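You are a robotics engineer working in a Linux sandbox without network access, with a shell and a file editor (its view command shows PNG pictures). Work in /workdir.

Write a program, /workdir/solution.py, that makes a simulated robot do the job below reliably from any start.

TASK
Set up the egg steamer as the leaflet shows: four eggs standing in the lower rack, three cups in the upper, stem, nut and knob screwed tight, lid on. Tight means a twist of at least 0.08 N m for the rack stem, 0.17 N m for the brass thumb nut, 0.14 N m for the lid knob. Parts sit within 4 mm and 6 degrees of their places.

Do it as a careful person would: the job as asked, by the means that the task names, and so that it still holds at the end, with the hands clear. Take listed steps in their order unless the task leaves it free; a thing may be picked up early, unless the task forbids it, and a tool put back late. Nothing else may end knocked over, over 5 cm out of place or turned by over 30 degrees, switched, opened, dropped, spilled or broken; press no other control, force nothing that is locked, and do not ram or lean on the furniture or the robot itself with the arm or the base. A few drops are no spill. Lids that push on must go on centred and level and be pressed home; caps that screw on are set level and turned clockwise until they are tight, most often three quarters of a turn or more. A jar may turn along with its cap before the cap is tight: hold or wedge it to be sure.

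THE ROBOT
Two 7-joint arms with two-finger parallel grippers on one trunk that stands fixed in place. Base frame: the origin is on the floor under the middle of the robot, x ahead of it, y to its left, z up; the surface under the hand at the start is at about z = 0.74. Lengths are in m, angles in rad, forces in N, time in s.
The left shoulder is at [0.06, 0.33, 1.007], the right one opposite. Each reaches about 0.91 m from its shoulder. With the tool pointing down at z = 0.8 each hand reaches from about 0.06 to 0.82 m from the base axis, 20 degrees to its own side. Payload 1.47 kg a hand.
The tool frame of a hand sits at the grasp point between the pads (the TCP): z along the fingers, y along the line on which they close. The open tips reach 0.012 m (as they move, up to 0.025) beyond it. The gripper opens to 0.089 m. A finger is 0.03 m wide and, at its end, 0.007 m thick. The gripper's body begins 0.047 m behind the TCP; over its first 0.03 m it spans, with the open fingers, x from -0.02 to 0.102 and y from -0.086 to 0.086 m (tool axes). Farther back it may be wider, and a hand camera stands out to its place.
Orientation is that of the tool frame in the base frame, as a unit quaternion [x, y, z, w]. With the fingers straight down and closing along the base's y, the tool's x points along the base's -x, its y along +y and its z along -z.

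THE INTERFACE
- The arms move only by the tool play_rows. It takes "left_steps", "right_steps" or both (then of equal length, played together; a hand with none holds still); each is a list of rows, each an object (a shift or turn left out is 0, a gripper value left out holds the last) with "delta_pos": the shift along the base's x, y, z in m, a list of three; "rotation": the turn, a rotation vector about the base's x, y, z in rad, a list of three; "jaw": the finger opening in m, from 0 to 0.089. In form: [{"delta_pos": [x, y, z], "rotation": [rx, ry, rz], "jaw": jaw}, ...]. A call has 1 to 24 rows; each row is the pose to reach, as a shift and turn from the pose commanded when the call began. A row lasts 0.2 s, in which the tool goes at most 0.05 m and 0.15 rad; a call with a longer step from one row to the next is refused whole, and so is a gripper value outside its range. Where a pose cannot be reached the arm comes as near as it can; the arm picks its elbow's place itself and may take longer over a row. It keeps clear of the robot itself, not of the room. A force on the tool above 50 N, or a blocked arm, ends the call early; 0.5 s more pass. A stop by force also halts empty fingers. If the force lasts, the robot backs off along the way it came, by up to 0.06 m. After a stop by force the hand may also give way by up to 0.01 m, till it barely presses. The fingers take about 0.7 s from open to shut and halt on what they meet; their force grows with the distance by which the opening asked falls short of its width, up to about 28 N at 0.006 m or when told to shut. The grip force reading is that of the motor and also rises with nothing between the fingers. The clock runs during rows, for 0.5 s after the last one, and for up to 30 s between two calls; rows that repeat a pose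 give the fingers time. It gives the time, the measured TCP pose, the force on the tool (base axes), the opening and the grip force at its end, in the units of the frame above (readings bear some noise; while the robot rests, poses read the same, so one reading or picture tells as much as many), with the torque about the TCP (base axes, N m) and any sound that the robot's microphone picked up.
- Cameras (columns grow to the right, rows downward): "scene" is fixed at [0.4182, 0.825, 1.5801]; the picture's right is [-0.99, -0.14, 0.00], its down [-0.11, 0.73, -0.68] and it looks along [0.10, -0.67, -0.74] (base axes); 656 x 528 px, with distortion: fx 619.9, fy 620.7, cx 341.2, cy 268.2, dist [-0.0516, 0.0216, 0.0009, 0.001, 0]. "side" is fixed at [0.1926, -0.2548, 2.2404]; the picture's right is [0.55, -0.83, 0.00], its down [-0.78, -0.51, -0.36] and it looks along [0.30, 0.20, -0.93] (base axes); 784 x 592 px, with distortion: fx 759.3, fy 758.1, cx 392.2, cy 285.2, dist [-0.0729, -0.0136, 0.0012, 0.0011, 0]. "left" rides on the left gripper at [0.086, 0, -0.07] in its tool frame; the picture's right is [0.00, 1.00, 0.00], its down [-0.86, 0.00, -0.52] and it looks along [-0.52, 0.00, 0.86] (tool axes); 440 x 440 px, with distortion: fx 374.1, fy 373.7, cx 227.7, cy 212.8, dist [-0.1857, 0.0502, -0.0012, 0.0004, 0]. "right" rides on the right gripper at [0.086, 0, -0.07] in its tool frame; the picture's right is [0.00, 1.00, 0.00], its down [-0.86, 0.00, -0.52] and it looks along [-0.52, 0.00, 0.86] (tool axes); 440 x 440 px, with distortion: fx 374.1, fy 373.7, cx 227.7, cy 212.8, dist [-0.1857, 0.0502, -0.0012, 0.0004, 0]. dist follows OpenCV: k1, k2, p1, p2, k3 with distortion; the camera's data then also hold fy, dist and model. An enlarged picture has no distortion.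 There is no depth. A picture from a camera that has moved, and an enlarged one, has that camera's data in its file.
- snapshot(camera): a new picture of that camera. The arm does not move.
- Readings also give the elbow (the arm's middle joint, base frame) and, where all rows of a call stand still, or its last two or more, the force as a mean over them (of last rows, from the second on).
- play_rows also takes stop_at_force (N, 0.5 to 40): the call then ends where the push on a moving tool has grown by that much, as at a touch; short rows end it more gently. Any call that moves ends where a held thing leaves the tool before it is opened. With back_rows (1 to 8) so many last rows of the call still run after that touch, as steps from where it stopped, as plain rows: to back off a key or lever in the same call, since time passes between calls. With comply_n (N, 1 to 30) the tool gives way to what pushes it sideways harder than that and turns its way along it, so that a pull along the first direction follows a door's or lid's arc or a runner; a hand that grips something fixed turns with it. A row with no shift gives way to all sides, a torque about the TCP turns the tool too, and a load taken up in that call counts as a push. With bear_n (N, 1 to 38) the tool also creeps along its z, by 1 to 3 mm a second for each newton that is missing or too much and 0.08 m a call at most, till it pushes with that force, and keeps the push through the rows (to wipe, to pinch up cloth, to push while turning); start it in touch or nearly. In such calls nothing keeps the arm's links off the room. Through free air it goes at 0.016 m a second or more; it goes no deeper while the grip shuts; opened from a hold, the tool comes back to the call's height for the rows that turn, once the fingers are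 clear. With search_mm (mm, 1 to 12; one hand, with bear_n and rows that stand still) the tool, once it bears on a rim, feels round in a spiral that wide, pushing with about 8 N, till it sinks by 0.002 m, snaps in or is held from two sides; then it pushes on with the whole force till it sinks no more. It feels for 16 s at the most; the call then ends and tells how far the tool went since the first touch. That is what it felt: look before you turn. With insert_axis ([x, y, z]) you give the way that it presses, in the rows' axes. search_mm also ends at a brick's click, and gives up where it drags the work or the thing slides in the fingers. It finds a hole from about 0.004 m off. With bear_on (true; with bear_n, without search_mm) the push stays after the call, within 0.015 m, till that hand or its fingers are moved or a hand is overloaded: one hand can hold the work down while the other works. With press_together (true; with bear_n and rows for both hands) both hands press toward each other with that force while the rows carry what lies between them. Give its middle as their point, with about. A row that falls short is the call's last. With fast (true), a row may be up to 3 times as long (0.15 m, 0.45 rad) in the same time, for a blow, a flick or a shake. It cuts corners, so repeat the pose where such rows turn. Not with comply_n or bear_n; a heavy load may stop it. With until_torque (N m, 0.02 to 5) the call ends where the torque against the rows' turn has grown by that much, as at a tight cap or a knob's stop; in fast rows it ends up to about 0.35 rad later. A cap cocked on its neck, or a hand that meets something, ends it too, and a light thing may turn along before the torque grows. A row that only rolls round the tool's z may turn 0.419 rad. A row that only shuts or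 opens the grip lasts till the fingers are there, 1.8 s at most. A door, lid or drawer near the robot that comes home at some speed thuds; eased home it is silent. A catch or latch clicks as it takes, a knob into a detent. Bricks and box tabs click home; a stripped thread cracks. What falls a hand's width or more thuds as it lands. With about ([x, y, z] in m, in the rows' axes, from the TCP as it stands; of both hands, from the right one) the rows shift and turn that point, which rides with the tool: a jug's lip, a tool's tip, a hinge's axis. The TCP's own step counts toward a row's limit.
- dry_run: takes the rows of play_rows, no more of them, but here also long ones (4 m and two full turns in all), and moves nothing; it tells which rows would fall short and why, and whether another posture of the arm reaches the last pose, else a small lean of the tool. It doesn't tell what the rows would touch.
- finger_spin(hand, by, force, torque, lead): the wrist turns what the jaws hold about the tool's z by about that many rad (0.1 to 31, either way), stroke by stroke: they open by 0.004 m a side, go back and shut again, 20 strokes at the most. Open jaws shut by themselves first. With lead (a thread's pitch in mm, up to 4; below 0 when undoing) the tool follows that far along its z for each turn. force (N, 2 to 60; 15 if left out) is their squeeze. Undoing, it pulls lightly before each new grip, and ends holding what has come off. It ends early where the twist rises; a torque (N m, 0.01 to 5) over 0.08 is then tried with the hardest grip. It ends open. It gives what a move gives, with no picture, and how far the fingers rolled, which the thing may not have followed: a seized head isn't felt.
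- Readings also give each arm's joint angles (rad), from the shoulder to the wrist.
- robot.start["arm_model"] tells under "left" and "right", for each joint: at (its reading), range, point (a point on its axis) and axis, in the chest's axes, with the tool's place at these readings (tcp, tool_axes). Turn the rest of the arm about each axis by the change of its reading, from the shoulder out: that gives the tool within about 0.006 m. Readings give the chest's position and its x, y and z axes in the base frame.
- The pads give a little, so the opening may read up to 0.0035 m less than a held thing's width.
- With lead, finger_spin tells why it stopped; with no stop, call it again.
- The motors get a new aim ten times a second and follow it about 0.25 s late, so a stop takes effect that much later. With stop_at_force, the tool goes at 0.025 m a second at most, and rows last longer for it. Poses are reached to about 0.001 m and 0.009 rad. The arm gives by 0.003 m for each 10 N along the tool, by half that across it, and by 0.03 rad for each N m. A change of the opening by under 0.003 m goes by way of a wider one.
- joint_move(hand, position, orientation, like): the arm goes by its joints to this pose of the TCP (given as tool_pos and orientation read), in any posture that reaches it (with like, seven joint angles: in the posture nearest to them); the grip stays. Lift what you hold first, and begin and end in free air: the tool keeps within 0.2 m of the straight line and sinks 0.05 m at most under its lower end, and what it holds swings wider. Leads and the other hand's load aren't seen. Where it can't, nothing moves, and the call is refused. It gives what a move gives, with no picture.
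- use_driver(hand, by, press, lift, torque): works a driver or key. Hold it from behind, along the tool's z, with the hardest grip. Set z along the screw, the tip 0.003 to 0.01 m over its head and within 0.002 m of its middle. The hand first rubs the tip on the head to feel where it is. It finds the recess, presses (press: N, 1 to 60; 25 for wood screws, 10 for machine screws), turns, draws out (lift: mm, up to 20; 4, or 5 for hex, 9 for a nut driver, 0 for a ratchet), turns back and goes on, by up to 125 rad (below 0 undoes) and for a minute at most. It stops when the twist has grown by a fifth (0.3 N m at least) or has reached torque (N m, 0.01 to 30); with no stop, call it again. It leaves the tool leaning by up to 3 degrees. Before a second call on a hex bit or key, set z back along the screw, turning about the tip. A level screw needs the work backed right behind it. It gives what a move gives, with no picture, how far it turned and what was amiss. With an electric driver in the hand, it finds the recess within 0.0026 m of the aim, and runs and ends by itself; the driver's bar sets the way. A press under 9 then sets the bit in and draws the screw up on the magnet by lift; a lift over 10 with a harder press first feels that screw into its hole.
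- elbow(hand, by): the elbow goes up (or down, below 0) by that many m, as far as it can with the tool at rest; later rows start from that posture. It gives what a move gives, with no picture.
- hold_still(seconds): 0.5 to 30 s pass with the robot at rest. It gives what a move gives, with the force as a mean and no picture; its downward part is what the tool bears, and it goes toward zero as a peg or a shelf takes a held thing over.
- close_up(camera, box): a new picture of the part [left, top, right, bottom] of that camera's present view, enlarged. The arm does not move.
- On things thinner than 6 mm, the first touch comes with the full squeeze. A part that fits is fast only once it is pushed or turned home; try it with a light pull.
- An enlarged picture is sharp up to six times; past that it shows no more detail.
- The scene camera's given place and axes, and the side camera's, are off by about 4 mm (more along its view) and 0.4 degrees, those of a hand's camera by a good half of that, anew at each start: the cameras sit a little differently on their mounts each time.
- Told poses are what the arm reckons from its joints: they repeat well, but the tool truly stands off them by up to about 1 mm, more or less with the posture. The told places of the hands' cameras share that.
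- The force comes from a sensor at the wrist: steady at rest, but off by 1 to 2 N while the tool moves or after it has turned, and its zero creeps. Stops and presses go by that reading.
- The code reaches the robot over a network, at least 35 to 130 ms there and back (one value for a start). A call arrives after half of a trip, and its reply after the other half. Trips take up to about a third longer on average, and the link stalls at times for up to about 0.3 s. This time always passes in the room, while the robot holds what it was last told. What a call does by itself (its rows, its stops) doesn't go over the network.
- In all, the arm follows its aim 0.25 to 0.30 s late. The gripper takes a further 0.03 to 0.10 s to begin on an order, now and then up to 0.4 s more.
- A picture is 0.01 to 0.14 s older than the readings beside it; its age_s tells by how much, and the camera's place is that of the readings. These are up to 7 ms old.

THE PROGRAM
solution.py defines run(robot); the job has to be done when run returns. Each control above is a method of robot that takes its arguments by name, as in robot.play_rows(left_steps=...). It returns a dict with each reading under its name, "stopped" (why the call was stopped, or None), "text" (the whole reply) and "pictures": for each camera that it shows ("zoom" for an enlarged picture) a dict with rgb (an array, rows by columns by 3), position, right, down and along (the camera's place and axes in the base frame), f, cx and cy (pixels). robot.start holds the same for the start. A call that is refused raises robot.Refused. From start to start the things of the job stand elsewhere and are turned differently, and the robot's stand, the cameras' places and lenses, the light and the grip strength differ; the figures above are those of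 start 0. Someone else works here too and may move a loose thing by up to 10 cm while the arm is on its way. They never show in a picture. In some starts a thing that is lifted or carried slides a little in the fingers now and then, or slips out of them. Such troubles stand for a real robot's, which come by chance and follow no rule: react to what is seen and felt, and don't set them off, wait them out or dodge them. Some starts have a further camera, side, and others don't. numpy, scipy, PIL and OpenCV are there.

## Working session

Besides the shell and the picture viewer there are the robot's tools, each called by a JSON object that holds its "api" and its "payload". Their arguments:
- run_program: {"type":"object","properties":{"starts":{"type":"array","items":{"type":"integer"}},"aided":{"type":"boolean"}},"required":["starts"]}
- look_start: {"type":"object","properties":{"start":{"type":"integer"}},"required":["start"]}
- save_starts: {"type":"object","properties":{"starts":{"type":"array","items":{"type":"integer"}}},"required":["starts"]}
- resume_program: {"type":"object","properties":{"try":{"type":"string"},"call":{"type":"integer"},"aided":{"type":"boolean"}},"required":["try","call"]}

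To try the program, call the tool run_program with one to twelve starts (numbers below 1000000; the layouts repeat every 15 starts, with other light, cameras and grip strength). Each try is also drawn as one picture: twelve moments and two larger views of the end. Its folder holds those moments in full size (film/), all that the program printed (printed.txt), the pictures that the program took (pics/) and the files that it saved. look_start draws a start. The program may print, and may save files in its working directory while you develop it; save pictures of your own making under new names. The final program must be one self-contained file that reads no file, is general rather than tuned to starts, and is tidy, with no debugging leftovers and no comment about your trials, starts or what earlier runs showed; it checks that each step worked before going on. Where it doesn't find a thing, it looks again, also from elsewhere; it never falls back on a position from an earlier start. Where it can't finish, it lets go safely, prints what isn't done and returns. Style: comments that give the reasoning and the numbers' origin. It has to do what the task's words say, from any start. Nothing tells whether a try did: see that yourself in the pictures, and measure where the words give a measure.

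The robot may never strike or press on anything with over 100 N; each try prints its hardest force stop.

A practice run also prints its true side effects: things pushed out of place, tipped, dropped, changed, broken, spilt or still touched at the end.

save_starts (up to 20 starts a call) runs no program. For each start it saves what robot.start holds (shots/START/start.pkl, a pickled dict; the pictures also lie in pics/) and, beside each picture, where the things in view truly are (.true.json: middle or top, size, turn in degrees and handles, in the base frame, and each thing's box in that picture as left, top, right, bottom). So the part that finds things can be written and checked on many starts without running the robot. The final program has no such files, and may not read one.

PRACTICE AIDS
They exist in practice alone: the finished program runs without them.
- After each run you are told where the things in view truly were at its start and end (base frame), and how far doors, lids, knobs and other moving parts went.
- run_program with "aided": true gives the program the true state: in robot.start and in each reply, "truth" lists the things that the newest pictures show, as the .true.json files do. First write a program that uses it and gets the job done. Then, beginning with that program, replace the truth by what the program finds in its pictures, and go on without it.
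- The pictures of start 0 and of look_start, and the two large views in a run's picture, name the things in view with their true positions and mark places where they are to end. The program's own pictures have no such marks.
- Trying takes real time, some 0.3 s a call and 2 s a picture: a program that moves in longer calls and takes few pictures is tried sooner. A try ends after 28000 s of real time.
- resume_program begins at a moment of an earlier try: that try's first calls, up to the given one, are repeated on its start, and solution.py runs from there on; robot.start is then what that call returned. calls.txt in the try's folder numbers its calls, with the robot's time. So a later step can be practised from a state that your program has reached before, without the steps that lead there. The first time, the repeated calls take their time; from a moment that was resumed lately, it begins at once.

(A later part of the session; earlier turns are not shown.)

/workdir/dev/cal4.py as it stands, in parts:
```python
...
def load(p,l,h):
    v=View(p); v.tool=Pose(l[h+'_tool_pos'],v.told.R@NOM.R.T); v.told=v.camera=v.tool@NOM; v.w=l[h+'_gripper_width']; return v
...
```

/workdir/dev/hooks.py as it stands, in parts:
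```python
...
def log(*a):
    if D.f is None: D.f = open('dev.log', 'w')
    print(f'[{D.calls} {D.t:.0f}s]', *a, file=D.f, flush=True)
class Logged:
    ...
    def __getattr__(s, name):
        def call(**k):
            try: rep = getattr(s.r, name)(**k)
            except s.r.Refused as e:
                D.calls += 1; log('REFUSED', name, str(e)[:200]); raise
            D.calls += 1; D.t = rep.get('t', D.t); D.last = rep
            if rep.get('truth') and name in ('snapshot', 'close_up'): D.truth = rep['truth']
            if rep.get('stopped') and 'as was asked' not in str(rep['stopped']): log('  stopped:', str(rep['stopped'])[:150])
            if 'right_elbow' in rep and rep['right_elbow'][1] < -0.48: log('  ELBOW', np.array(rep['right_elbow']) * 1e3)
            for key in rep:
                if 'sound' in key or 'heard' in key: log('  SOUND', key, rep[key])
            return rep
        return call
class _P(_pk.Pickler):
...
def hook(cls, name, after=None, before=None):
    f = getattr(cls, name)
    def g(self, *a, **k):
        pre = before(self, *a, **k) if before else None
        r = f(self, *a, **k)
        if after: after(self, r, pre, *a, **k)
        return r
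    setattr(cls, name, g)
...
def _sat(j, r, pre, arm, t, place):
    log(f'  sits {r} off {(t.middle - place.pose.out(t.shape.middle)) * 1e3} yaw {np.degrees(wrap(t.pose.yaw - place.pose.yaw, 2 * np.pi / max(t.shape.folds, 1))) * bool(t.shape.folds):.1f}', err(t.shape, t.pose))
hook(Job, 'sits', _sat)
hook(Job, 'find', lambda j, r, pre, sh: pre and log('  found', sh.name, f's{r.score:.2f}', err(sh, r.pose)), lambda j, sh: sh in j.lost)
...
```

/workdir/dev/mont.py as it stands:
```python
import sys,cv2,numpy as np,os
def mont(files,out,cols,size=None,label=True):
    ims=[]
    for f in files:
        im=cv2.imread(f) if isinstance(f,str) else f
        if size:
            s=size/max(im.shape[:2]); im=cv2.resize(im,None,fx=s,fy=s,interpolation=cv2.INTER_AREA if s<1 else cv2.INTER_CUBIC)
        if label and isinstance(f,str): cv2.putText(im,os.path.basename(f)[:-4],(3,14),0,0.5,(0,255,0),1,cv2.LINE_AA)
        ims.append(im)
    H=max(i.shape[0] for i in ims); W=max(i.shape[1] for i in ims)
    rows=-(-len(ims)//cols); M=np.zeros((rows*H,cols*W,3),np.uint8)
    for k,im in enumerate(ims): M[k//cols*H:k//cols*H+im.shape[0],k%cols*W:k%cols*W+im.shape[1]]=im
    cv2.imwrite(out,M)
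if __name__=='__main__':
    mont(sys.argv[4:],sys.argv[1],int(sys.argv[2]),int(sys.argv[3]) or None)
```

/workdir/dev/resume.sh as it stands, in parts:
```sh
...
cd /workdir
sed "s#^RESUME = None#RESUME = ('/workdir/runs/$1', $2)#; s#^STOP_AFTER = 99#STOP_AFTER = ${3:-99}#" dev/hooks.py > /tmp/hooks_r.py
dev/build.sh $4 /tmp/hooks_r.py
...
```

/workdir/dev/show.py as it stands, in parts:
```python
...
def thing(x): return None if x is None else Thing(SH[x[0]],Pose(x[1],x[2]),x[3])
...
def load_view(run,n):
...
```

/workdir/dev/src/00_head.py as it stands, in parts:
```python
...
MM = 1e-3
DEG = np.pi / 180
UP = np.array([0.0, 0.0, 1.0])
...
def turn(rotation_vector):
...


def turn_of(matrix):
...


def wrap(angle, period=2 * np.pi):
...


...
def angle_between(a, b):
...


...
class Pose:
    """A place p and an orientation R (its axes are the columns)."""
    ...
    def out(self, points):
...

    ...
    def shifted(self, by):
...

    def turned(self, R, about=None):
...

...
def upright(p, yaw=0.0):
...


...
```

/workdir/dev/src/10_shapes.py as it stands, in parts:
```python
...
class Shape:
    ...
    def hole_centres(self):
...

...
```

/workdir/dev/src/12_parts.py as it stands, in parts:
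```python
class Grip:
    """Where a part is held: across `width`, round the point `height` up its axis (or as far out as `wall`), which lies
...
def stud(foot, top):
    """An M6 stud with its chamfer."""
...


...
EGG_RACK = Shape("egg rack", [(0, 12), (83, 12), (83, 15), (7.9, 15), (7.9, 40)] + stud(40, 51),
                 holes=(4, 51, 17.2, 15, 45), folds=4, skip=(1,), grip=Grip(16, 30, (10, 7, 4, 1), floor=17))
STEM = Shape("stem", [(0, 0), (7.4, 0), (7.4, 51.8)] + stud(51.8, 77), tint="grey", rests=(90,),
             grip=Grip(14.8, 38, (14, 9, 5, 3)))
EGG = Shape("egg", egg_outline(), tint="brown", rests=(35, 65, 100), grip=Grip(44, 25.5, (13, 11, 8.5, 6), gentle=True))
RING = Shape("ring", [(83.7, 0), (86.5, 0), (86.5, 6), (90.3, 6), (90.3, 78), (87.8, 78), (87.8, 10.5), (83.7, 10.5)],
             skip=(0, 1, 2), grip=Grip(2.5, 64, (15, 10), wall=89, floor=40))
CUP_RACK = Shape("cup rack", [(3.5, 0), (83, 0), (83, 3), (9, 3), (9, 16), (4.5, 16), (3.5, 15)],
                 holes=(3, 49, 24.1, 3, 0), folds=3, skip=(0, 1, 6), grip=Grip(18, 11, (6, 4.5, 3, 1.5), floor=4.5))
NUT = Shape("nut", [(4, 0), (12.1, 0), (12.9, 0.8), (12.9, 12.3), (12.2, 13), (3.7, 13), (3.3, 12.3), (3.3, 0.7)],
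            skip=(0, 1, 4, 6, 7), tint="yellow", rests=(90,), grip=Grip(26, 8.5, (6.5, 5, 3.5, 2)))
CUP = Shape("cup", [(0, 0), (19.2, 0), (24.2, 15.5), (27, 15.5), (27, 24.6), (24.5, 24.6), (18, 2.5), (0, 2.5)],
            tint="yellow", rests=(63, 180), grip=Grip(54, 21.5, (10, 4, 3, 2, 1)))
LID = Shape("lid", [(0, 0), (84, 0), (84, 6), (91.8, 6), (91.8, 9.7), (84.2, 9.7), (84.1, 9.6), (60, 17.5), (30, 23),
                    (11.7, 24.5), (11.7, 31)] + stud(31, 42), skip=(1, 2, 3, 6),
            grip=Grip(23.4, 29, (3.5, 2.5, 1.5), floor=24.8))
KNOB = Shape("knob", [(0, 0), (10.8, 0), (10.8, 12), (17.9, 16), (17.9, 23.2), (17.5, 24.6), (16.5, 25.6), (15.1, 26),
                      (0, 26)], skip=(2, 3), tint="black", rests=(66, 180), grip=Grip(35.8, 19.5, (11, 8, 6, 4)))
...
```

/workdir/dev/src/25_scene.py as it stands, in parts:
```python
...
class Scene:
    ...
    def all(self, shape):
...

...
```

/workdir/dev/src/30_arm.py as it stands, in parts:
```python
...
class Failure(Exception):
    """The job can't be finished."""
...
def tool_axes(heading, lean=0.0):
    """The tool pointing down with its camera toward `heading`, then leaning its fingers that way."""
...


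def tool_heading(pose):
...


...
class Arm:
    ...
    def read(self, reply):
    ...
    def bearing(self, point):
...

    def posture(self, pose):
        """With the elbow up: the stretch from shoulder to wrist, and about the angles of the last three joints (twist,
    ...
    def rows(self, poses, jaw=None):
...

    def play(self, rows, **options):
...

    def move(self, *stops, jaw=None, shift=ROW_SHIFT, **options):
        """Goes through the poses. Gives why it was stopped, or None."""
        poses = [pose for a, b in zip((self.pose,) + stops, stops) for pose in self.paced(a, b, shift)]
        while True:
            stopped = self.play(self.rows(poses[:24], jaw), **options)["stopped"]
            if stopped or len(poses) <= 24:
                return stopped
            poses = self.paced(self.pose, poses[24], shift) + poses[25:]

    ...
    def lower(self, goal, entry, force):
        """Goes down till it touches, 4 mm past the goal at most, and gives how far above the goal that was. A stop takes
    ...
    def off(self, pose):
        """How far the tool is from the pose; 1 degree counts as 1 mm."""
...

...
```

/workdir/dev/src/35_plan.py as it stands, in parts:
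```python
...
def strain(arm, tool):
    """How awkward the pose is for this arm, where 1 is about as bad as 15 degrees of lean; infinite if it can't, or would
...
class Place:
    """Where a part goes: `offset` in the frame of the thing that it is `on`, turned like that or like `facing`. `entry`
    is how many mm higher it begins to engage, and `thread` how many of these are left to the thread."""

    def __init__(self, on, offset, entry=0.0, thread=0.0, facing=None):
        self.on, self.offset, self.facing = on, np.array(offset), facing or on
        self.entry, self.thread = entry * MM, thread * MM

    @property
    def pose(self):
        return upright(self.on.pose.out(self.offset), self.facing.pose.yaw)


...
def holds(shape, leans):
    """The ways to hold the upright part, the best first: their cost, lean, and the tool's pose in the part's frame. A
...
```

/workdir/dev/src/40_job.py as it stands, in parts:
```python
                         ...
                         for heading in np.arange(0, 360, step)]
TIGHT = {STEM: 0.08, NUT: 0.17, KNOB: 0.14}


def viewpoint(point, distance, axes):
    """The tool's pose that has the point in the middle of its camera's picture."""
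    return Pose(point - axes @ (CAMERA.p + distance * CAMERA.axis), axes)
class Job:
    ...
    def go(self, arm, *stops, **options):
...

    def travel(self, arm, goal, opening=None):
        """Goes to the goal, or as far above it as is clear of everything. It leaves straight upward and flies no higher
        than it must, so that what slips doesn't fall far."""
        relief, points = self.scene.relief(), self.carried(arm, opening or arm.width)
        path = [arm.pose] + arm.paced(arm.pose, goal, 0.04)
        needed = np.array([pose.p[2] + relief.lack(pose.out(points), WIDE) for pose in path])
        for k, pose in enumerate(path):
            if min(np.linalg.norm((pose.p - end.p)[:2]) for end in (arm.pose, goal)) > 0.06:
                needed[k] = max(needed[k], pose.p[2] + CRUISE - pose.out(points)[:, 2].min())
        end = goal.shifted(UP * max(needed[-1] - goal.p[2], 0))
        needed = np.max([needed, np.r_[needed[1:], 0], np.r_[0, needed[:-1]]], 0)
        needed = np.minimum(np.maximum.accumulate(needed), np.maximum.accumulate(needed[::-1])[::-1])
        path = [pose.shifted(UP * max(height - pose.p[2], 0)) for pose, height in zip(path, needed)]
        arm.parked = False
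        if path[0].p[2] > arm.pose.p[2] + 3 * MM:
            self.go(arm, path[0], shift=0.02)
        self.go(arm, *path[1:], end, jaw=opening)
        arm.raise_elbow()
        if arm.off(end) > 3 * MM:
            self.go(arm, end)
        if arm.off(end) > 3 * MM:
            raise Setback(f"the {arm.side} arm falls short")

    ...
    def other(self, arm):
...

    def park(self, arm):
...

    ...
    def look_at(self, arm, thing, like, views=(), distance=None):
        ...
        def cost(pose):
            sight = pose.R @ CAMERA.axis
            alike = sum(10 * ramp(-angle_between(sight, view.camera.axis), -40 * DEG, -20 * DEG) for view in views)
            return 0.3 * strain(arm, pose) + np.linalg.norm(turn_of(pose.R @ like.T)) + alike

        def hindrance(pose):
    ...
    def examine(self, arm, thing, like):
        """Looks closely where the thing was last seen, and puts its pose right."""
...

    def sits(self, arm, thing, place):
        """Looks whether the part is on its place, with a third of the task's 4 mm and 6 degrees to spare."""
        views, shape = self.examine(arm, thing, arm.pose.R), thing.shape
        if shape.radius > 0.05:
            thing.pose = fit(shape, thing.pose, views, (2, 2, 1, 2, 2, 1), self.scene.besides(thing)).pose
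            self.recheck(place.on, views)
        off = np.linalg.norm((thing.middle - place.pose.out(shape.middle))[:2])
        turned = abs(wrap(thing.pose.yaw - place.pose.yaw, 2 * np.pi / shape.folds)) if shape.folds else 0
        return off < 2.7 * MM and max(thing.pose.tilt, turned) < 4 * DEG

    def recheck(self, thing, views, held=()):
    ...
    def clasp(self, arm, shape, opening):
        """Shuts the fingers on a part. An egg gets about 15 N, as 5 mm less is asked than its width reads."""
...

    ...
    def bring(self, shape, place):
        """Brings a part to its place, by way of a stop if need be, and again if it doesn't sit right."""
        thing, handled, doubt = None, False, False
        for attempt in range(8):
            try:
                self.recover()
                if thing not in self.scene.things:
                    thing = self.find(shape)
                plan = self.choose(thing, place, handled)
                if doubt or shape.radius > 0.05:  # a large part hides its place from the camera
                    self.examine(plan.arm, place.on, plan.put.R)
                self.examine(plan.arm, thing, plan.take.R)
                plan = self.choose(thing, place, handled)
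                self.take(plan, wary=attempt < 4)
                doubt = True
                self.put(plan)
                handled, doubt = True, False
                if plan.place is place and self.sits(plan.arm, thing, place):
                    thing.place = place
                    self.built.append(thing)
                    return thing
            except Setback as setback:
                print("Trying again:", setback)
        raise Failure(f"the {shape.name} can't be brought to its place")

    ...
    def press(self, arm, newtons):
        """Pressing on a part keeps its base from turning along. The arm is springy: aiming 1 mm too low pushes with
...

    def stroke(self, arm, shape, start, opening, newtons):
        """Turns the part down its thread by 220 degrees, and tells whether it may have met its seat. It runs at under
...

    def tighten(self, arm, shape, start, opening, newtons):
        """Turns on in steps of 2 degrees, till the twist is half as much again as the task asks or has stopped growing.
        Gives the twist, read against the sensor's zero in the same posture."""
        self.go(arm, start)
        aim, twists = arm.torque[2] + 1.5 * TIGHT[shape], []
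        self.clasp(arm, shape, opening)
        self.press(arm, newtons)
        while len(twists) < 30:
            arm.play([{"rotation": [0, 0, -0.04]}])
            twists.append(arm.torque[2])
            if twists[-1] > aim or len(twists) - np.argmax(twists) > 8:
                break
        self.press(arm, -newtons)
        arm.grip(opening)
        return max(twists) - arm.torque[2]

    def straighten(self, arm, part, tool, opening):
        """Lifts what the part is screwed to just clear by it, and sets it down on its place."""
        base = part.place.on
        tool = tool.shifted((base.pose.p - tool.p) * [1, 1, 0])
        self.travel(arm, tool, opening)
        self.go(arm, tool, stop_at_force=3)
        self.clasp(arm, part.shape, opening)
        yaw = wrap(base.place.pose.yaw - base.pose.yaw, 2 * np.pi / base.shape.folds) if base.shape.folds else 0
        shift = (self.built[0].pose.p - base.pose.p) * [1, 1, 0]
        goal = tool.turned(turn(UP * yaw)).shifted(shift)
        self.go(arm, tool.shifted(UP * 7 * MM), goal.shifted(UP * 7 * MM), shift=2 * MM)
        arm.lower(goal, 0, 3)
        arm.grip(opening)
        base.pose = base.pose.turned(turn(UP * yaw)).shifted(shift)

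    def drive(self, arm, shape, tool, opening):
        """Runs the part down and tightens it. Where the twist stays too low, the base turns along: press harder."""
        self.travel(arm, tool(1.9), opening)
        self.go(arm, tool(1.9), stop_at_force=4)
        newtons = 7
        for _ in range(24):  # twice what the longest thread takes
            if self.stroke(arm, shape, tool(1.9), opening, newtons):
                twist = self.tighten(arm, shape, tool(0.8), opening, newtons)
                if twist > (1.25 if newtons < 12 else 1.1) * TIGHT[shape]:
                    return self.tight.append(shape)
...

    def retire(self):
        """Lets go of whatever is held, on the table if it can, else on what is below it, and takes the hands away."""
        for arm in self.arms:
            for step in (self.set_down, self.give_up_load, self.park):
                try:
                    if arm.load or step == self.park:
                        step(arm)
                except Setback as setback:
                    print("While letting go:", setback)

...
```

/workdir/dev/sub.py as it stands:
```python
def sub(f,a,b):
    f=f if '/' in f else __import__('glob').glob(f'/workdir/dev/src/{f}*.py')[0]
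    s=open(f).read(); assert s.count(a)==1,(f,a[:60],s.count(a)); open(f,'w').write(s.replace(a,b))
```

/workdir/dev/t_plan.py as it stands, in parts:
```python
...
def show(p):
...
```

```bash
cd /workdir && for s in 0 16 18 19 20 21; do echo == $s; awk '/STEP 17/{p=1} p' runs/020_start$s/dev.log | grep -vE "examine|plan|last look|took" | sed 's/^\[[0-9]* [0-9]*s\] *//; s/ at \[[^]]*\]//' | cut -c1-130; done | head -90
```

```text
== 0
== 16
STEP 17 bring knob
hold [87] moved [0.2 0.  0.2] turned [ 0.  -0.1  0. ] tilt 0.3/0 ERR [-0.1 -0.2  0.2]
lower -> 0.2 xy [0.5 0.3] F [-0.1 -0.8  0.1]
hold [90] moved [ 0.3 -0.1  0.3] turned [ 0.  -0.1  0. ] tilt 0.4/0 ERR [-0.4  0.2  0.1]
on lid tilt 0.4/0 ERR [-1.1 -0.4 -0.2]
lower -> 3.1 xy [0.2 0.7] F [0.5 0.8 1. ]
sits True off [0.4 0.6 3. ] yaw -0.0 tilt 0.1/0 ERR [ 0.3  0.1 -0.2]
STEP 18 screw knob
stopped: stopped in row 13 (right hand): the torque grew by the amount asked; the commanded pose is now the measured one
stroke 1 right roll -0.01
tighten 7N -> 0.03 6 6 7 9 11 11 9 11 11 11 11 11 11 8 8
stopped: stopped in row 12 (right hand): the torque grew by the amount asked; the commanded pose is now the measured one
stroke 4 right roll 0.21
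tighten 7N -> 0.04 7 7 9 10 10 10 11 11 11 11 11 11 11 11 12 12 12 12 12 13 11 13 12 12 12 13 13 13 8 9
stopped: stopped in row 15 (right hand): the torque grew by the amount asked; the commanded pose is now the measured one
stroke 5 right roll -0.25
tighten 7N -> 0.03 7 7 6 10 10 10 11 10 10 10 11 12 11 11 12 11 12 12 12 12 8 9
stopped: stopped in row 21 (right hand): the torque grew by the amount asked; the commanded pose is now the measured one
stroke 6 right roll -1.12
tighten 7N -> 0.22 7 6 9 19 21 23 20 26 23 24 25 18 19 25 26 27 26 26 26 30 10 8
sits True off [-1.8 -1.3 -0.5] yaw 0.0 tilt 0.3/0 ERR [-0.7 -0.2 -0.3]
DONE
== 18
STEP 17 bring knob
hold [93] moved [0.1 0.5 0.1] turned [-0.  -0.1 -0. ] tilt 0.5/0 ERR [-0.2 -0.5 -0.1]
on lid tilt 0.4/0 ERR [-0.1 -0.4  0.1]
lower -> 3.1 xy [0.2 0.1] F [0.1 0.1 1. ]
sits True off [0.  0.3 3. ] yaw 0.0 tilt 0.2/0 ERR [-0.1 -0.1  0.1]
STEP 18 screw knob
stopped: stopped in row 22 (right hand): the torque grew by the amount asked; the commanded pose is now the measured one
stroke 5 right roll -1.40
tighten 7N -> 0.19 -1 0 0 9 16 15 15 18 10 17 12 15 16 14 18 10 1 -1
sits True off [ 0.4 -1.2 -0.5] yaw 0.0 tilt 0.2/0 ERR [-0.2 -0.2 -0.3]
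DONE
== 19
STEP 17 bring knob
hold [88] moved [ 0.4 -0.7  0.4] turned [-0. -0. -0.] tilt 0.5/0 ERR [-0.5 -0.4 -0.8]
on lid tilt 0.2/0 ERR [-1.  -0.7 -0.6]
lower -> 3.5 xy [0.3 0.3] F [0.  0.3 0.8]
sits True off [-0.1  0.2  3. ] yaw 0.0 tilt 0.2/0 ERR [-0.1 -0.5 -0.6]
STEP 18 screw knob
stopped: stopped in row 22 (right hand): the torque grew by the amount asked; the commanded pose is now the measured one
stroke 5 right roll -1.35
tighten 7N -> 0.20 0 -1 -1 15 16 13 14 12 15 12 11 16 17 14 17 16 19 15 16 15 16 18 18 16 18 1 -1
sits True off [-1.7 -1.5 -0.5] yaw 0.0 tilt 0.1/0 ERR [-0.3 -0.3 -0.4]
DONE
== 20
STEP 17 bring knob
hold [93] moved [ 0.  -0.2  0. ] turned [0. 0. 0.] tilt 0.6/1 ERR [-0.4 -0.6 -0.5]
on lid tilt 0.5/0 ERR [-0.7 -0.5  0.2]
lower -> 2.9 xy [-0.5  0.3] F [0.3 0.  1. ]
sits True off [-0.5  0.4  3. ] yaw -0.0 tilt 0.0/0 ERR [-0.3 -0.2  0.2]
STEP 18 screw knob
stopped: stopped in row 21 (right hand): the torque grew by the amount asked; the commanded pose is now the measured one
stroke 5 right roll -1.29
tighten 7N -> 0.21 3 5 6 18 20 23 24 21 23 20 22 19 25 4 4
sits True off [-0.1 -2.1 -0.5] yaw 0.0 tilt 0.2/0 ERR [-0.4 -0.4 -0.1]
DONE
== 21
STEP 17 bring knob
hold [103] moved [0.  0.3 0. ] turned [-0.  -0.1 -0. ] tilt 0.4/0 ERR [-0.  -0.4  0.1]
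on lid tilt 0.2/0 ERR [ 0.3 -0.6 -0.2]
lower -> 3.5 xy [0.2 1.2] F [ 0.7 -0.1  0.2]
sits True off [0.1 1.  3. ] yaw 0.0 tilt 0.1/0 ERR [-0.6 -0.6 -0.2]
STEP 18 screw knob
stopped: stopped in row 23 (right hand): the torque grew by the amount asked; the commanded pose is now the measured one
stroke 5 right roll -1.41
tighten 7N -> 0.19 0 0 0 19 10 17 18 15 15 15 18 15 6 0
sits True off [-1.4 -0.7 -0.6] yaw 0.0 tilt 0.1/0 ERR [ 0.2  0.  -0.4]
DONE
```

```bash
cd /workdir && nproc; free -g | head -2; cat > dev/ends.py <<'E'
"""python3 dev/ends.py run... : offsets of the parts from the pot in the last saved view that has truth"""
import pickle,glob,sys,numpy as np
for run in sys.argv[1:]:
    for f in sorted(glob.glob(f'/workdir/runs/{run}/v*.pkl'))[::-1]:
        T=pickle.load(open(f,'rb'))['truth']; pot=[t for t in T if t['name']=='steamer pot']
        if pot: break
    pot=pot[0]; out=[]
    for t in T:
        d=(np.array(t['centre'])-pot['centre'])*1e3
        if np.hypot(*d[:2])<70 and t is not pot:
            n=t['name'].split(); n=n[-1] if n[-1]!='rack' else n[0]+'R'
            r=np.hypot(*d[:2]); s=f"{n}:{r:.0f},{t['centre'][2]*1e3:.0f}"+(f",t{t['tilt']}" if t['tilt'] else '')
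            if n=='eggR': s+=f",y{(t['yaw']-pot['yaw']+45)%90-45:.0f}"
            if n=='cupR': s+=f",y{(t['yaw']-pot['yaw']+60)%120-60:.0f}"
            out.append(s)
    print(run,*out)
E
python3 dev/ends.py 020_start{0,16,18,19,20,21}; sed -n '/STEP 5 /,/STEP 7 /p' runs/020_start21/dev.log | cut -c1-160 | head -40; grep -h -E "SETBACK" runs/020_start*/dev.log | sed 's/^\[[^]]*\]//' | sort | uniq -c
```

```text
2
               total        used        free      shared  buff/cache   available
Mem:               3           0           3           0           0           3
020_start0 eggR:1,770,y7 ring:1,825 cupR:1,845,y-1 egg:50,778 egg:51,778,t1 egg:52,778 egg:51,778 cup:49,837 cup:48,837 cup:51,837 stem:1,824 nut:1,860
020_start16 eggR:1,770,y10 ring:1,825 cupR:1,845,y0 lid:1,879 egg:52,778,t1 egg:50,778 egg:50,778,t1 egg:52,778 cup:49,837 cup:47,837 cup:51,837 stem:1,824 nut:1,860 knob:1,902
020_start18 eggR:1,770,y4 ring:0,825 cupR:2,845,y-2 lid:1,879 egg:50,778 egg:50,778 egg:51,778,t1 egg:52,778 cup:48,837 cup:48,837 cup:51,837 stem:1,824 nut:1,860 knob:1,902
020_start19 eggR:1,770,y4 ring:1,825 cupR:1,845,y0 lid:1,879 egg:52,778,t1 egg:50,778 egg:50,778,t1 egg:52,778,t1 cup:49,837 cup:48,837 cup:49,837 stem:1,824 nut:1,860 knob:1,902
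020_start20 eggR:1,770,y6 ring:2,825 cupR:2,845,y0 lid:1,879 egg:52,778 egg:51,778,t2 egg:51,778 egg:50,778,t1 cup:48,837 cup:48,837 cup:51,837 stem:1,824 nut:1,860 knob:1,902
020_start21 eggR:1,770,y1 ring:2,825 cupR:1,845,y0 lid:3,879 egg:50,778 egg:52,778,t1 egg:50,778,t1 egg:52,778 cup:48,837 cup:47,837 cup:50,837 stem:1,824 nut:1,860 knob:3,902
[112 235s] STEP 5 bring egg
[116 243s]   examine [24, 25] egg s0.60 at [411.4 -73.5 767.9] tilt 0.0/0 ERR [-0.6 -0.5 -0.1]
[116 243s]   plan r c2.1 h30 l0 > h45 l0 off0 d6.0 gaps10,10 to [669.2 -31.7 749.5]
[118 248s]   last look [26] s0.62 seen 1.00 [0.  0.2]
[120 252s]   took w43.5 f24 off[-0.7 -0.1  0.7]
[123 257s] SETBACK the right arm falls short
[123 257s]   set_down w43.5
[126 261s]   hold [27] moved [-0.3 -0.2 -0.3] turned [ 0.3  0.4 -0. ] at [450.   -9.9 803.1] tilt 0.3/1 ERR [-0.   0.1  0.1]
[128 265s]   lower -> -0.7 xy [-0.5 -0.1] F [-0.1  0.1  0.9]
[132 271s]   examine [28] egg rack s0.74 at [633.3 -68.1 769.9] tilt 0.1/0 ERR [-0.7 -0.1 -0.1] dyaw 0.2
[136 278s]   examine [29, 30] egg s0.69 at [449.6  -9.9 768. ] tilt 0.5/0 ERR [-0.4  0.1  0. ]
[136 278s]   plan r c1.8 h18 l1 > h34 l0 off-0 d11.0 gaps10,6 to [669.2 -31.9 749.7]
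[138 283s]   last look [31] s0.67 seen 1.00 [-0.1 -0.1]
[140 287s]   took w43.5 f21 off[0.2 0.1 0.5]
[143 291s]   hold [32] moved [0.4 0.1 0.4] turned [ 0.5  0.1 -0. ] at [669.4 -31.4 827.6] tilt 0.4/1 ERR [-0.6 -0.4 -0.4]
[143 291s]   on egg rack at [633.1 -68.  769.9] tilt 0.1/0 ERR [-0.9 -0.  -0.1] dyaw 0.3
[145 296s]   lower -> 0.0 xy [ 0.6 -0.2] F [ 0.1 -0.4  0.7]
[152 305s]   examine [33, 34] egg s0.85 at [669.3 -32.1 777.9] tilt 0.7/1 ERR [-0.7 -0.1 -0.1]
[152 305s]   sits True off [ 0.4 -0.3  0.1] yaw 0.0 at [669.3 -32.1 777.9] tilt 0.7/1 ERR [-0.7 -0.1 -0.1]
[152 305s] STEP 6 bring egg
[156 316s]   examine [35, 36] egg s0.82 at [527.8 157.6 775.2] tilt 0.0/0 ERR [-0.2 -0.4  0.2]
[156 316s]   plan r c3.3 h-45 l7 > h135 l7 off0 d13.0 gaps10,10 to [596.8 -32.1 749.7]
[158 321s]   last look [37] s0.72 seen 1.00 [-0.2 -0.1]
[160 326s]   took w42.0 f16 off[ 0.8 -0.8  0.7]
[164 333s]   hold [38] moved [0.2 0.1 0.3] turned [ 0.  -0.3 -0. ] at [597.9 -32.9 862.7] tilt 0.1/0 ERR [-0.1  0.1 -0.3]
[164 333s]   on egg rack at [634.1 -68.5 769.9] tilt 0.1/0 ERR [ 0.1 -0.5 -0.1] dyaw 0.3
[166 340s]   lower -> 0.7 xy [-0.5  0.6] F [-0.1  0.6  0. ]
[172 346s]   examine [39, 40] egg s0.85 at [597.6 -32.4 778.3] tilt 0.5/0 ERR [ 0.6 -0.4  0.3]
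[172 346s]   sits True off [-0.1  0.3  0.4] yaw 0.0 at [597.6 -32.4 778.3] tilt 0.5/0 ERR [ 0.6 -0.4  0.3]
[172 346s] STEP 7 bring egg
      1  SETBACK stopped in row 2 (right hand): the held thing left the tool; the commanded pose is now the measured one
      1  SETBACK stopped in row 3 (left hand): the held thing left the tool; the commanded pose is now the measured one
      1  SETBACK the egg has moved
      1  SETBACK the egg isn't where it was
      8  SETBACK the fingers missed the lid
      1  SETBACK the right arm falls short
```

```bash
cd /workdir && cat > /tmp/a.py <<'E'
__name__='x'
exec(open('/workdir/dev/show.py').read())
v=load_view('020_start21',26); a=v.arm
print(a.shoulder)
for h,z in ((45,0.7925),(45,0.84),(45,0.8725),(34,0.837),(30,0.84)):
    p=Pose([0.6692,-0.0317,z],tool_axes(h*DEG,0)); print(h,z,np.round(a.posture(p),3), strain(a,p))
st=pickle.load(open('/workdir/shots/0/start.pkl','rb')); m=st['arm_model']['right']
for k in m: print(k,np.round(m[k],3).tolist())
E
python3 /tmp/a.py; sed -n 118,128p runs/020_start21/calls.txt; cat dev/dv.py | head -20
```

```text
[ 0.06 -0.33  1.01]
45 0.7925 [0.6  0.   1.06 0.33] 0.016360542119196294
45 0.84 [0.61 0.   1.15 0.33] 0.41652053417932106
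45 0.8725 [0.61 0.   1.23 0.33] 0.7814149029441727
34 0.837 [0.61 0.   1.15 0.14] 0.37249891325076534
30 0.84 [0.61 0.   1.15 0.07] 0.40086297725281334
at [0.563, -0.099, -0.047, 2.029, -0.005, 1.211, -2.624]
range [[-3.054, 3.054], [-2.025, 2.059], [-3.054, 3.054], [-0.052, 3.159], [-3.054, 3.054], [-1.658, 3.107], [-3.054, 3.054]]
point [[0.06, -0.33, 0.0], [0.06, -0.33, 0.0], [0.035, -0.346, 0.292], [0.081, -0.32, 0.297], [0.383, -0.148, 0.249], [0.383, -0.148, 0.249], [0.449, -0.11, 0.152]]
axis [[0.0, 0.0, 1.0], [-0.534, 0.846, 0.0], [-0.084, -0.053, 0.995], [-0.494, 0.87, 0.005], [0.813, 0.464, -0.351], [-0.495, 0.869, -0.0], [0.001, 0.0, -1.0]]
118 248.2 s snapshot
119 250.8 s play_rows
120 252.0 s play_rows
121 252.9 s play_rows
122 255.8 s play_rows
123 256.6 s play_rows
124 258.2 s play_rows
125 260.8 s play_rows
126 260.8 s snapshot
127 261.9 s play_rows
128 265.0 s play_rows
import sys,glob,pickle,os,json,time
sys.path.insert(0,'/workdir/dev')
from mont import mont
for _f in sorted(glob.glob('/workdir/dev/src/*.py')): exec(compile(open(_f).read(),_f,'exec'))
np.set_printoptions(precision=2,suppress=True,linewidth=170)
def draw(view,items,scale=1,plain=False):
    im=cv2.resize(view.rgb[:,:,::-1],None,fx=scale,fy=scale,interpolation=cv2.INTER_CUBIC)
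    for sh,pose in items:
        o=view.outline(sh,pose,5.0,plain)
        for u in o[1][view.sees(pose.out(o[0]))]:
            u=(u+0.5)*scale-0.5
            cv2.circle(im,(int(u[0]*16),int(u[1]*16)),10,(0,255,0),-1,cv2.LINE_AA,4)
    return im
def load_survey(n):
    d=pickle.load(open(glob.glob(f'/workdir/runs/0[01][90]_start{n}/survey.pkl')[0],'rb'))
    class RB: start=d['start']
    arms={s:Arm(RB,s) for s in ('left','right')}
    for s,a in arms.items(): a.calibrate(d['start']['pictures'][s])
    views=[];T={}
    for t,s,p,a,tr in d['views']:Traceback (most recent call last):
  File "/tmp/a.py", line 8, in <module>
    for k in m: print(k,np.round(m[k],3).tolist())
                        ~~~~~~~~^^^^^^^^
    return _wrapfunc(a, 'round', decimals=decimals, out=out)
    return _wrapit(obj, method, *args, **kwds)
    result = getattr(arr, method)(*args, **kwds)
numpy._core._exceptions._UFuncOutputCastingError: Cannot cast ufunc 'multiply' output from dtype('float64') to dtype('bool') with casting rule 'same_kind'
```

```bash
cd /workdir && cat > solution.py <<'E'
import numpy as np
def run(robot):
    s=robot.start
    print(s['text'][:900])
    r=robot.hold_still(seconds=1.0)
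    print(r['right_tool_pos'],r['right_orientation'])
E
```

```text
(no output)
```

{"api": "resume_program", "payload": {"try": "runs/020_start21", "call": 122}}

```text
start 21: the program ran to its end; ended at 257 s after 1 calls; force stops 0; side effects: st egg1 is still touched; picture: runs/021_start21/film.png
truly, at the start (base frame, m): steamer pot middle [0.632, -0.069, 0.766], turned -90.0 degrees; egg rack middle [0.519, 0.292, 0.769], turned 94.0 degrees; steamer ring middle [0.711, -0.275, 0.783], turned -91.0 degrees; cup rack middle [0.724, 0.146, 0.752], turned -90.0 degrees; glass steamer lid middle [0.574, -0.398, 0.765], turned -91.0 degrees; brown hen egg middle [0.528, 0.158, 0.775], turned -90.0 degrees; brown hen egg middle [0.412, -0.073, 0.768], turned -26.0 degrees; brown hen egg middle [0.413, 0.136, 0.768], turned -8.0 degrees; brown hen egg middle [0.708, 0.291, 0.772], turned -80.0 degrees; poaching cup middle [0.782, 0.349, 0.756], turned 77.0 degrees; poaching cup middle [0.78, 0.271, 0.756], turned 82.0 degrees; poaching cup middle [0.52, -0.258, 0.756], turned 41.0 degrees; rack stem middle [0.765, -0.444, 0.782], turned -91.0 degrees; brass thumb nut middle [0.844, -0.583, 0.746], turned 68.0 degrees; lid knob middle [0.702, -0.465, 0.757], turned -91.0 degrees; grey lid tray middle [0.642, -0.337, 0.747], turned -91.0 degrees
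truly, at the end (base frame, m): steamer pot middle [0.632, -0.068, 0.766], turned -90.0 degrees; egg rack middle [0.634, -0.068, 0.77], turned 90.0 degrees; steamer ring middle [0.711, -0.275, 0.783], turned -91.0 degrees; cup rack middle [0.724, 0.146, 0.752], turned -90.0 degrees; glass steamer lid middle [0.574, -0.398, 0.765], turned -91.0 degrees; brown hen egg middle [0.528, 0.158, 0.775], turned -90.0 degrees; brown hen egg middle [0.67, -0.031, 0.858], turned -10.0 degrees; brown hen egg middle [0.413, 0.136, 0.768], turned -8.0 degrees; brown hen egg middle [0.712, 0.289, 0.772], turned -80.0 degrees; poaching cup middle [0.782, 0.349, 0.756], turned 77.0 degrees; poaching cup middle [0.78, 0.271, 0.756], turned 82.0 degrees; poaching cup middle [0.52, -0.258, 0.756], turned 41.0 degrees; rack stem middle [0.634, -0.068, 0.824], turned -46.0 degrees; brass thumb nut middle [0.844, -0.583, 0.746], turned 68.0 degrees; lid knob middle [0.702, -0.465, 0.757], turned -91.0 degrees; steamer leaflet middle [0.93, -0.07, 0.873], turned -90.0 degrees
t: 255.8
left_tool_pos: [0.4995, 0.33, 0.9996]
left_orientation: [0.559, 0.8, -0.127, 0.176]
left_force: [-0.3, -1.1, 2.6]
left_ft_torque: [0.29, 0.02, 0.05]
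left_gripper_width: 0.0887
left_gripper_force: 0.0
left_joint angles: [-0.38, -0.178, 0.169, 2.192, 0.518, 1.124, 1.478]
left_elbow: [0.062, 0.3212, 1.3049]
right_tool_pos: [0.6703, -0.0312, 0.8768]
right_orientation: [0.923, 0.384, 0.005, 0.003]
right_force: [-0.2, 0.0, 0.7]
right_ft_torque: [0.01, -0.04, -0.01]
right_gripper_width: 0.0435
right_gripper_force: 24.0
right_joint angles: [0.323, 0.848, 0.236, 1.073, -0.194, 1.23, -0.243]
right_elbow: [0.2969, -0.2378, 1.162]
right joints allow a turn about the tool's z of: [3.491, -2.967]
chest position: [-0.0002, -0.0001, 1.0069]
chest axes: [[1.0, 0.0, 0.0002], [0.0, 1.0, 0.0], [-0.0002, 0.0, 1.0]]
[0.669, -0.0316, 0.8729] [0.923, 0.384, 0.002, 0.003]
```

```bash
cd /workdir && grep -h ELBOW runs/020_start*/dev.log | sed 's/.*ELBOW//' | sort -k2 | uniq | head -20; grep -B3 -A2 ELBOW runs/020_start0/dev.log | cut -c1-140 | head -20
```

```text
 [ 228.8 -508.1 1175. ]
 [ 229.9 -520.1 1160.9]
 [ 230.  -520.  1160.1]
 [ 234.  -534.9 1135. ]
 [ 240.8 -506.1 1165.1]
[41 89s]   examine [17] egg rack s0.67 at [650.   28.5 770.4] tilt 0.4/0 ERR [-0.  -0.5  0.4] dyaw 0.4
[41 89s]   sits True off [ 0.5 -0.9 -0.1] yaw 0.4 at [650.   28.5 770.4] tilt 0.4/0 ERR [-0.  -0.5  0.4] dyaw 0.4
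[41 89s] STEP 3 bring stem
[45 101s]   ELBOW [ 240.8 -506.1 1165.1]
[47 103s]   examine [18, 19] stem s0.53 at [ 774.9 -354.8  782.5] tilt 0.0/0 ERR [-0.1  0.2  0.5]
[47 103s]   plan r c1.3 h0 l7 > h30 l8 off-0 d14.0 gaps10,10 to [649.9  28.4 785.4]
```

```bash
cd /workdir && grep -A2 ELBOW runs/020_start*/dev.log | grep -E "ELBOW|examine" | cut -c1-100; cat > /tmp/a.py <<'E'
__name__='x'
exec(open('/workdir/dev/show.py').read())
import re
for s in (0,16,18,19,20,21):
    L=open(f'runs/020_start{s}/dev.log').read()
    for m in re.finditer(r'examine \[(\d+), (\d+)\] stem',L):
        for n in m.groups():
            v=load_view(f'020_start{s}',int(n)); a=v.arm; p=a.pose
            print(s,n,a.side,p.p, 'h%.0f l%.0f'%(np.degrees(tool_heading(p)),np.degrees(angle_between(p.axis,-UP))),'wrist',p.out([0,0,-0.247]),np.round(a.posture(p),2))
        break
E
python3 /tmp/a.py
```

```text
runs/020_start0/dev.log:[45 101s]   ELBOW [ 240.8 -506.1 1165.1]
runs/020_start0/dev.log-[47 103s]   examine [18, 19] stem s0.53 at [ 774.9 -354.8  782.5] tilt 0.0/0
runs/020_start16/dev.log:[45 103s]   ELBOW [ 228.8 -508.1 1175. ]
runs/020_start16/dev.log-[47 105s]   examine [18, 19] stem s0.43 at [ 775.1 -454.7  782.5] tilt 0.0/
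runs/020_start18/dev.log:[45 100s]   ELBOW [ 230.  -520.  1160.1]
runs/020_start18/dev.log-[47 102s]   examine [18, 19] stem s0.52 at [ 775.2 -405.   782.5] tilt 0.0/
runs/020_start19/dev.log:[45 101s]   ELBOW [ 229.9 -520.1 1160.9]
runs/020_start19/dev.log-[47 103s]   examine [18, 19] stem s0.42 at [ 774.7 -404.9  782.5] tilt 0.0/
runs/020_start20/dev.log:[241 501s]   ELBOW [ 234.  -534.9 1135. ]
0 18 right [ 0.76 -0.36  0.85] h0 l15 wrist [ 0.69 -0.36  1.08] [0.56 0.02 0.71 0.05]
0 19 right [ 0.73 -0.38  0.83] h30 l45 wrist [ 0.58 -0.47  1.  ] [0.48 1.64 0.5  2.23]
16 18 right [ 0.76 -0.45  0.85] h-15 l15 wrist [ 0.69 -0.43  1.09] [ 0.57  0.05  0.74 -0.13]
16 19 right [ 0.73 -0.47  0.83] h15 l45 wrist [ 0.56 -0.51  1.  ] [0.47 1.87 0.41 2.32]
18 18 right [ 0.76 -0.41  0.85] h0 l15 wrist [ 0.69 -0.41  1.08] [0.56 0.05 0.72 0.15]
18 19 right [ 0.73 -0.43  0.83] h30 l45 wrist [ 0.58 -0.52  1.  ] [0.49 1.51 0.54 2.15]
19 18 right [ 0.75 -0.4   0.85] h0 l15 wrist [ 0.69 -0.4   1.08] [0.56 0.04 0.72 0.14]
19 19 right [ 0.73 -0.43  0.83] h30 l45 wrist [ 0.58 -0.52  1.  ] [0.49 1.51 0.55 2.15]
21 62 left [ 0.62 -0.05  0.89] h-60 l15 wrist [0.59 0.01 1.13] [ 0.56  0.17  0.82 -0.6 ]
21 63 left [ 0.61 -0.03  0.9 ] h-60 l45 wrist [0.52 0.13 1.08] [ 0.44  1.58  0.41 -2.03]
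```

```bash
cd /workdir && python3 - <<'E'
import sys; sys.path.insert(0,'dev')
from sub import sub
sub('12', '''LID = Shape("lid", [(0, 0), (84, 0), (84, 6), (91.8, 6), (91.8, 9.7), (84.2, 9.7), (84.1, 9.6), (60, 17.5), (30, 23),
                    (11.7, 24.5), (11.7, 31)] + stud(31, 42), skip=(1, 2, 3, 6),
            grip=Grip(23.4, 29, (3.5, 2.5, 1.5), floor=24.8))''',
'''# The lid hangs by its stud: the boss under that stands too little above the glass to give a hold.
LID = Shape("lid", [(0, 0), (84, 0), (84, 6), (91.8, 6), (91.8, 9.7), (84.2, 9.7), (84.1, 9.6), (60, 17.5), (30, 23),
                    (11.7, 24.5), (11.7, 31)] + stud(31, 42), skip=(1, 2, 3, 6), grip=Grip(6, 38, (5.5, 4, 3), floor=31.5))''')
sub('30', '''            stopped = self.play(self.rows(poses[:24], jaw), **options)["stopped"]
            if stopped or len(poses) <= 24:''', '''            stopped = self.play(self.rows(poses[:24], jaw), **options)["stopped"]
            if not stopped and self.off(poses[:24][-1]) > 1.5 * MM:  # the reading may come before it has settled
                self.call("hold_still", seconds=0.5)
            if stopped or len(poses) <= 24:''')
sub('40', '''        if arm.off(end) > 3 * MM:
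            self.go(arm, end)
''','''        if arm.off(end) > 2 * MM:
            self.go(arm, end)
''')
sub('40','''            return 0.3 * strain(arm, pose) + np.linalg.norm(turn_of(pose.R @ like.T)) + alike
''','''            twist = arm.posture(pose)[1]  # twisting the forearm swings the elbow out
            return 0.3 * strain(arm, pose) + twist + np.linalg.norm(turn_of(pose.R @ like.T)) + alike
''')
sub('40','''    def sits(self, arm, thing, place):
        """Looks whether the part is on its place, with a third of the task's 4 mm and 6 degrees to spare."""
''','''    def misfit(self, arm, thing, place):
        """Looks how far the part is off its place, as a share of the 4 mm and 6 degrees that the task allows."""
''')
sub('40','''        return off < 2.7 * MM and max(thing.pose.tilt, turned) < 4 * DEG
''','''        return max(off / (4 * MM), max(thing.pose.tilt, turned) / (6 * DEG))
''')
sub('40','''plan.place is place and self.sits(plan.arm, thing, place):''','''plan.place is place and self.misfit(plan.arm, thing, place) < 0.7:''')
sub('35','''    """Where a part goes: `offset` in the frame of the thing that it is `on`, turned like that or like `facing`. `entry`
    is how many mm higher it begins to engage, and `thread` how many of these are left to the thread."""

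    def __init__(self, on, offset, entry=0.0, thread=0.0, facing=None):
        self.on, self.offset, self.facing = on, np.array(offset), facing or on
''','''    """Where a part goes: `offset` in the frame of the thing that it is `on`, and turned by `yaw` against that thing.
    `entry` is how many mm higher it begins to engage, and `thread` how many of these are left to the thread."""

    def __init__(self, on, offset, entry=0.0, thread=0.0, yaw=0.0):
        self.on, self.offset, self.yaw = on, np.array(offset), yaw
''')
sub('35','self.facing.pose.yaw)','self.on.pose.yaw + self.yaw)')
s=open('dev/src/40_job.py').read()
a=s.index('    def tighten('); b=s.index('    def retire(')
s=s[:a]+'''    def tighten(self, arm, shape, start, opening, newtons):
        """Turns on in steps of 2 degrees till the twist is FIRM or has stopped growing. Gives the twist, read against the
        sensor's zero in the same posture."""
        self.go(arm, start)
        zero, twists = arm.torque[2], []
        self.clasp(arm, shape, opening)
        self.press(arm, newtons)
        while len(twists) < 30:
            arm.play([{"rotation": [0, 0, -0.04]}])
            twists.append(arm.torque[2])
            still_running = len(twists) > 5 and max(twists) < zero + SEATED
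            if twists[-1] > zero + FIRM or len(twists) - np.argmax(twists) > 6 or still_running:
                break
        self.press(arm, -newtons)
        arm.grip(opening)
        return max(twists) - arm.torque[2]

    def drive(self, arm, shape, tool, opening):
        """Runs the part down and tightens it. Too light a push lets its base turn along and too hard a one makes the
        pads slip, so several are tried. The thread keeps the most twist that it has had, less what it takes to run."""
        self.travel(arm, tool(1.9), opening)
        self.go(arm, tool(1.9), stop_at_force=4)
        twists = []
        for _ in range(26):  # twice what the longest thread takes
            if twists or self.stroke(arm, shape, tool(1.9), opening, PUSHES[STEM][0]):
                twist = self.tighten(arm, shape, tool(0.8), opening, PUSHES[shape][len(twists)])
                twists += [twist] * (twist > SEATED)
                if twist > TIGHT[shape] + 0.05 or len(twists) == len(PUSHES[shape]):
                    break
        if max(twists, default=0) < TIGHT[shape] + 0.015:
            raise Failure(f"the {shape.name} doesn't get tight")
        self.tight.append(shape)

    def straighten(self, arm, part, tool, opening, home):
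        """Lifts what the part is screwed to just clear by it, and sets it down on its place."""
        base = part.place.on
        tool = tool.shifted((base.pose.p - tool.p) * [1, 1, 0])
        self.travel(arm, tool, opening)
        self.go(arm, tool, stop_at_force=3)
        self.clasp(arm, part.shape, opening)
        yaw = wrap(home.pose.yaw - base.pose.yaw, 2 * np.pi / base.shape.folds) if base.shape.folds else 0
        shift = (home.pose.p - base.pose.p) * [1, 1, 0]
        goal = tool.turned(turn(UP * yaw)).shifted(shift)
        self.go(arm, tool.shifted(UP * 7 * MM), goal.shifted(UP * 7 * MM), shift=2 * MM)
        arm.lower(goal, 0, 3)
        arm.grip(opening)
        base.pose = base.pose.turned(turn(UP * yaw)).shifted(shift)

    def screw(self, part, round_it):
        """Screws the part tight. Its base may turn and wander with that, and is then set right in what is round it."""
        shape, base, pot = part.shape, part.place.on, self.built[0]
        hold, opening = holds(shape, [0.0])[0][2], shape.grip.width + 14 * MM

        def tool(arm, roll):
            """On the pot's axis, as the part works its way onto the axis that it is turned about."""
            return upright([*pot.pose.p[:2], part.place.pose.p[2]], arm.bearing(pot.pose.p) + roll) @ hold

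        arm = min(self.arms, key=lambda arm: strain(arm, tool(arm, 0)) + 0.5 * arm.parked)
        for attempt in range(6):
            try:
                self.park(self.other(arm))
                if shape not in self.tight:
                    if attempt:
                        self.examine(arm, base, tool(arm, 0).R)
                    self.drive(arm, shape, functools.partial(tool, arm), opening)
                home = Place(round_it, UP * (base.pose.p - round_it.pose.p)[2], yaw=pot.pose.yaw - round_it.pose.yaw)
                misfit = self.misfit(arm, base, home)
                part.pose = part.place.pose
                if misfit < 0.45 + 0.1 * attempt:
                    return
                self.straighten(arm, part, tool(arm, 0), opening, home)
            except Setback as setback:
                print("Trying again:", setback)
        raise Failure(f"the {shape.name} can't be screwed on as it should be")

    def assemble(self):
        """The leaflet's steps. The heights follow from the parts' outlines; an egg sinks 9.6 mm into its hole. The nut
        takes more twist than the pads can give the stem, and so turns that on by some 3 degrees, and the cup rack too."""
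        pot = self.built[0]
        rack = self.bring(EGG_RACK, Place(pot, UP * 5 * MM))
        stem = self.bring(STEM, Place(rack, UP * 40.5 * MM, entry=11, thread=3))
        self.screw(stem, pot)
        for hole in EGG_RACK.hole_centres():
            self.bring(EGG, Place(rack, hole - UP * 9.6 * MM))
        ring = self.bring(RING, Place(pot, UP * 46 * MM, entry=6))
        yaw = pot.pose.yaw + wrap(stem.pose.yaw - pot.pose.yaw, np.pi / 2) + 3 * DEG - stem.pose.yaw
        upper = self.bring(CUP_RACK, Place(stem, UP * 51.8 * MM, entry=25, yaw=yaw))
        self.screw(self.bring(NUT, Place(upper, UP * 16 * MM, entry=9.5, thread=6.5)), ring)
        for hole in CUP_RACK.hole_centres():
            self.bring(CUP, Place(upper, hole - UP * 15.5 * MM))
        lid = self.bring(LID, Place(ring, UP * 72 * MM, entry=6))
        self.screw(self.bring(KNOB, Place(lid, UP * 31 * MM, entry=11, thread=3)), ring)

'''+s[b:]
s=s.replace('''TIGHT = {STEM: 0.08, NUT: 0.17, KNOB: 0.14}
''','''TIGHT = {STEM: 0.08, NUT: 0.17, KNOB: 0.14}
SEATED, FIRM = 0.06, 0.24  # N m. A thread runs at 0.04 at most, so FIRM is enough for all three.
# Pushes to try while tightening, in N. Steel on steel holds about 0.016 N m for each, and the pads bear some 20 N in all.
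PUSHES = {STEM: (7, 10, 5), NUT: (10, 13, 8, 15), KNOB: (12, 15, 10, 17)}
''')
open('dev/src/40_job.py','w').write(s)
h=open('dev/hooks.py').read()
h=h.replace("hook(Job, 'sits', _sat)","hook(Job, 'misfit', _sat)").replace("f'  sits {r} off","f'  sits {r:.2f} off")
h=h.replace("    return r\nhook(Failure","    if priors == (2, 2, 0, 0, 0, 1): log(f'  recheck {shape.name} s{r.score:.2f} seen {r.seen:.2f} {(r.pose.p - pose.p)[:2] * 1e3}')\n    return r\nhook(Failure")
h=h.replace("            if rep.get('stopped') and 'as was asked' not in str(rep['stopped']): log('  stopped:', str(rep['stopped'])[:150])","            if name == 'hold_still': log('  settle')\n            if rep.get('stopped') and 'as was asked' not in str(rep['stopped']) and 'torque grew' not in str(rep['stopped']): log('  stopped:', str(rep['stopped'])[:150])")
open('dev/hooks.py','w').write(h)
E
grep -n "facing\|\.sits" dev/src/*.py dev/t_plan.py
```

```text
(no output)
```

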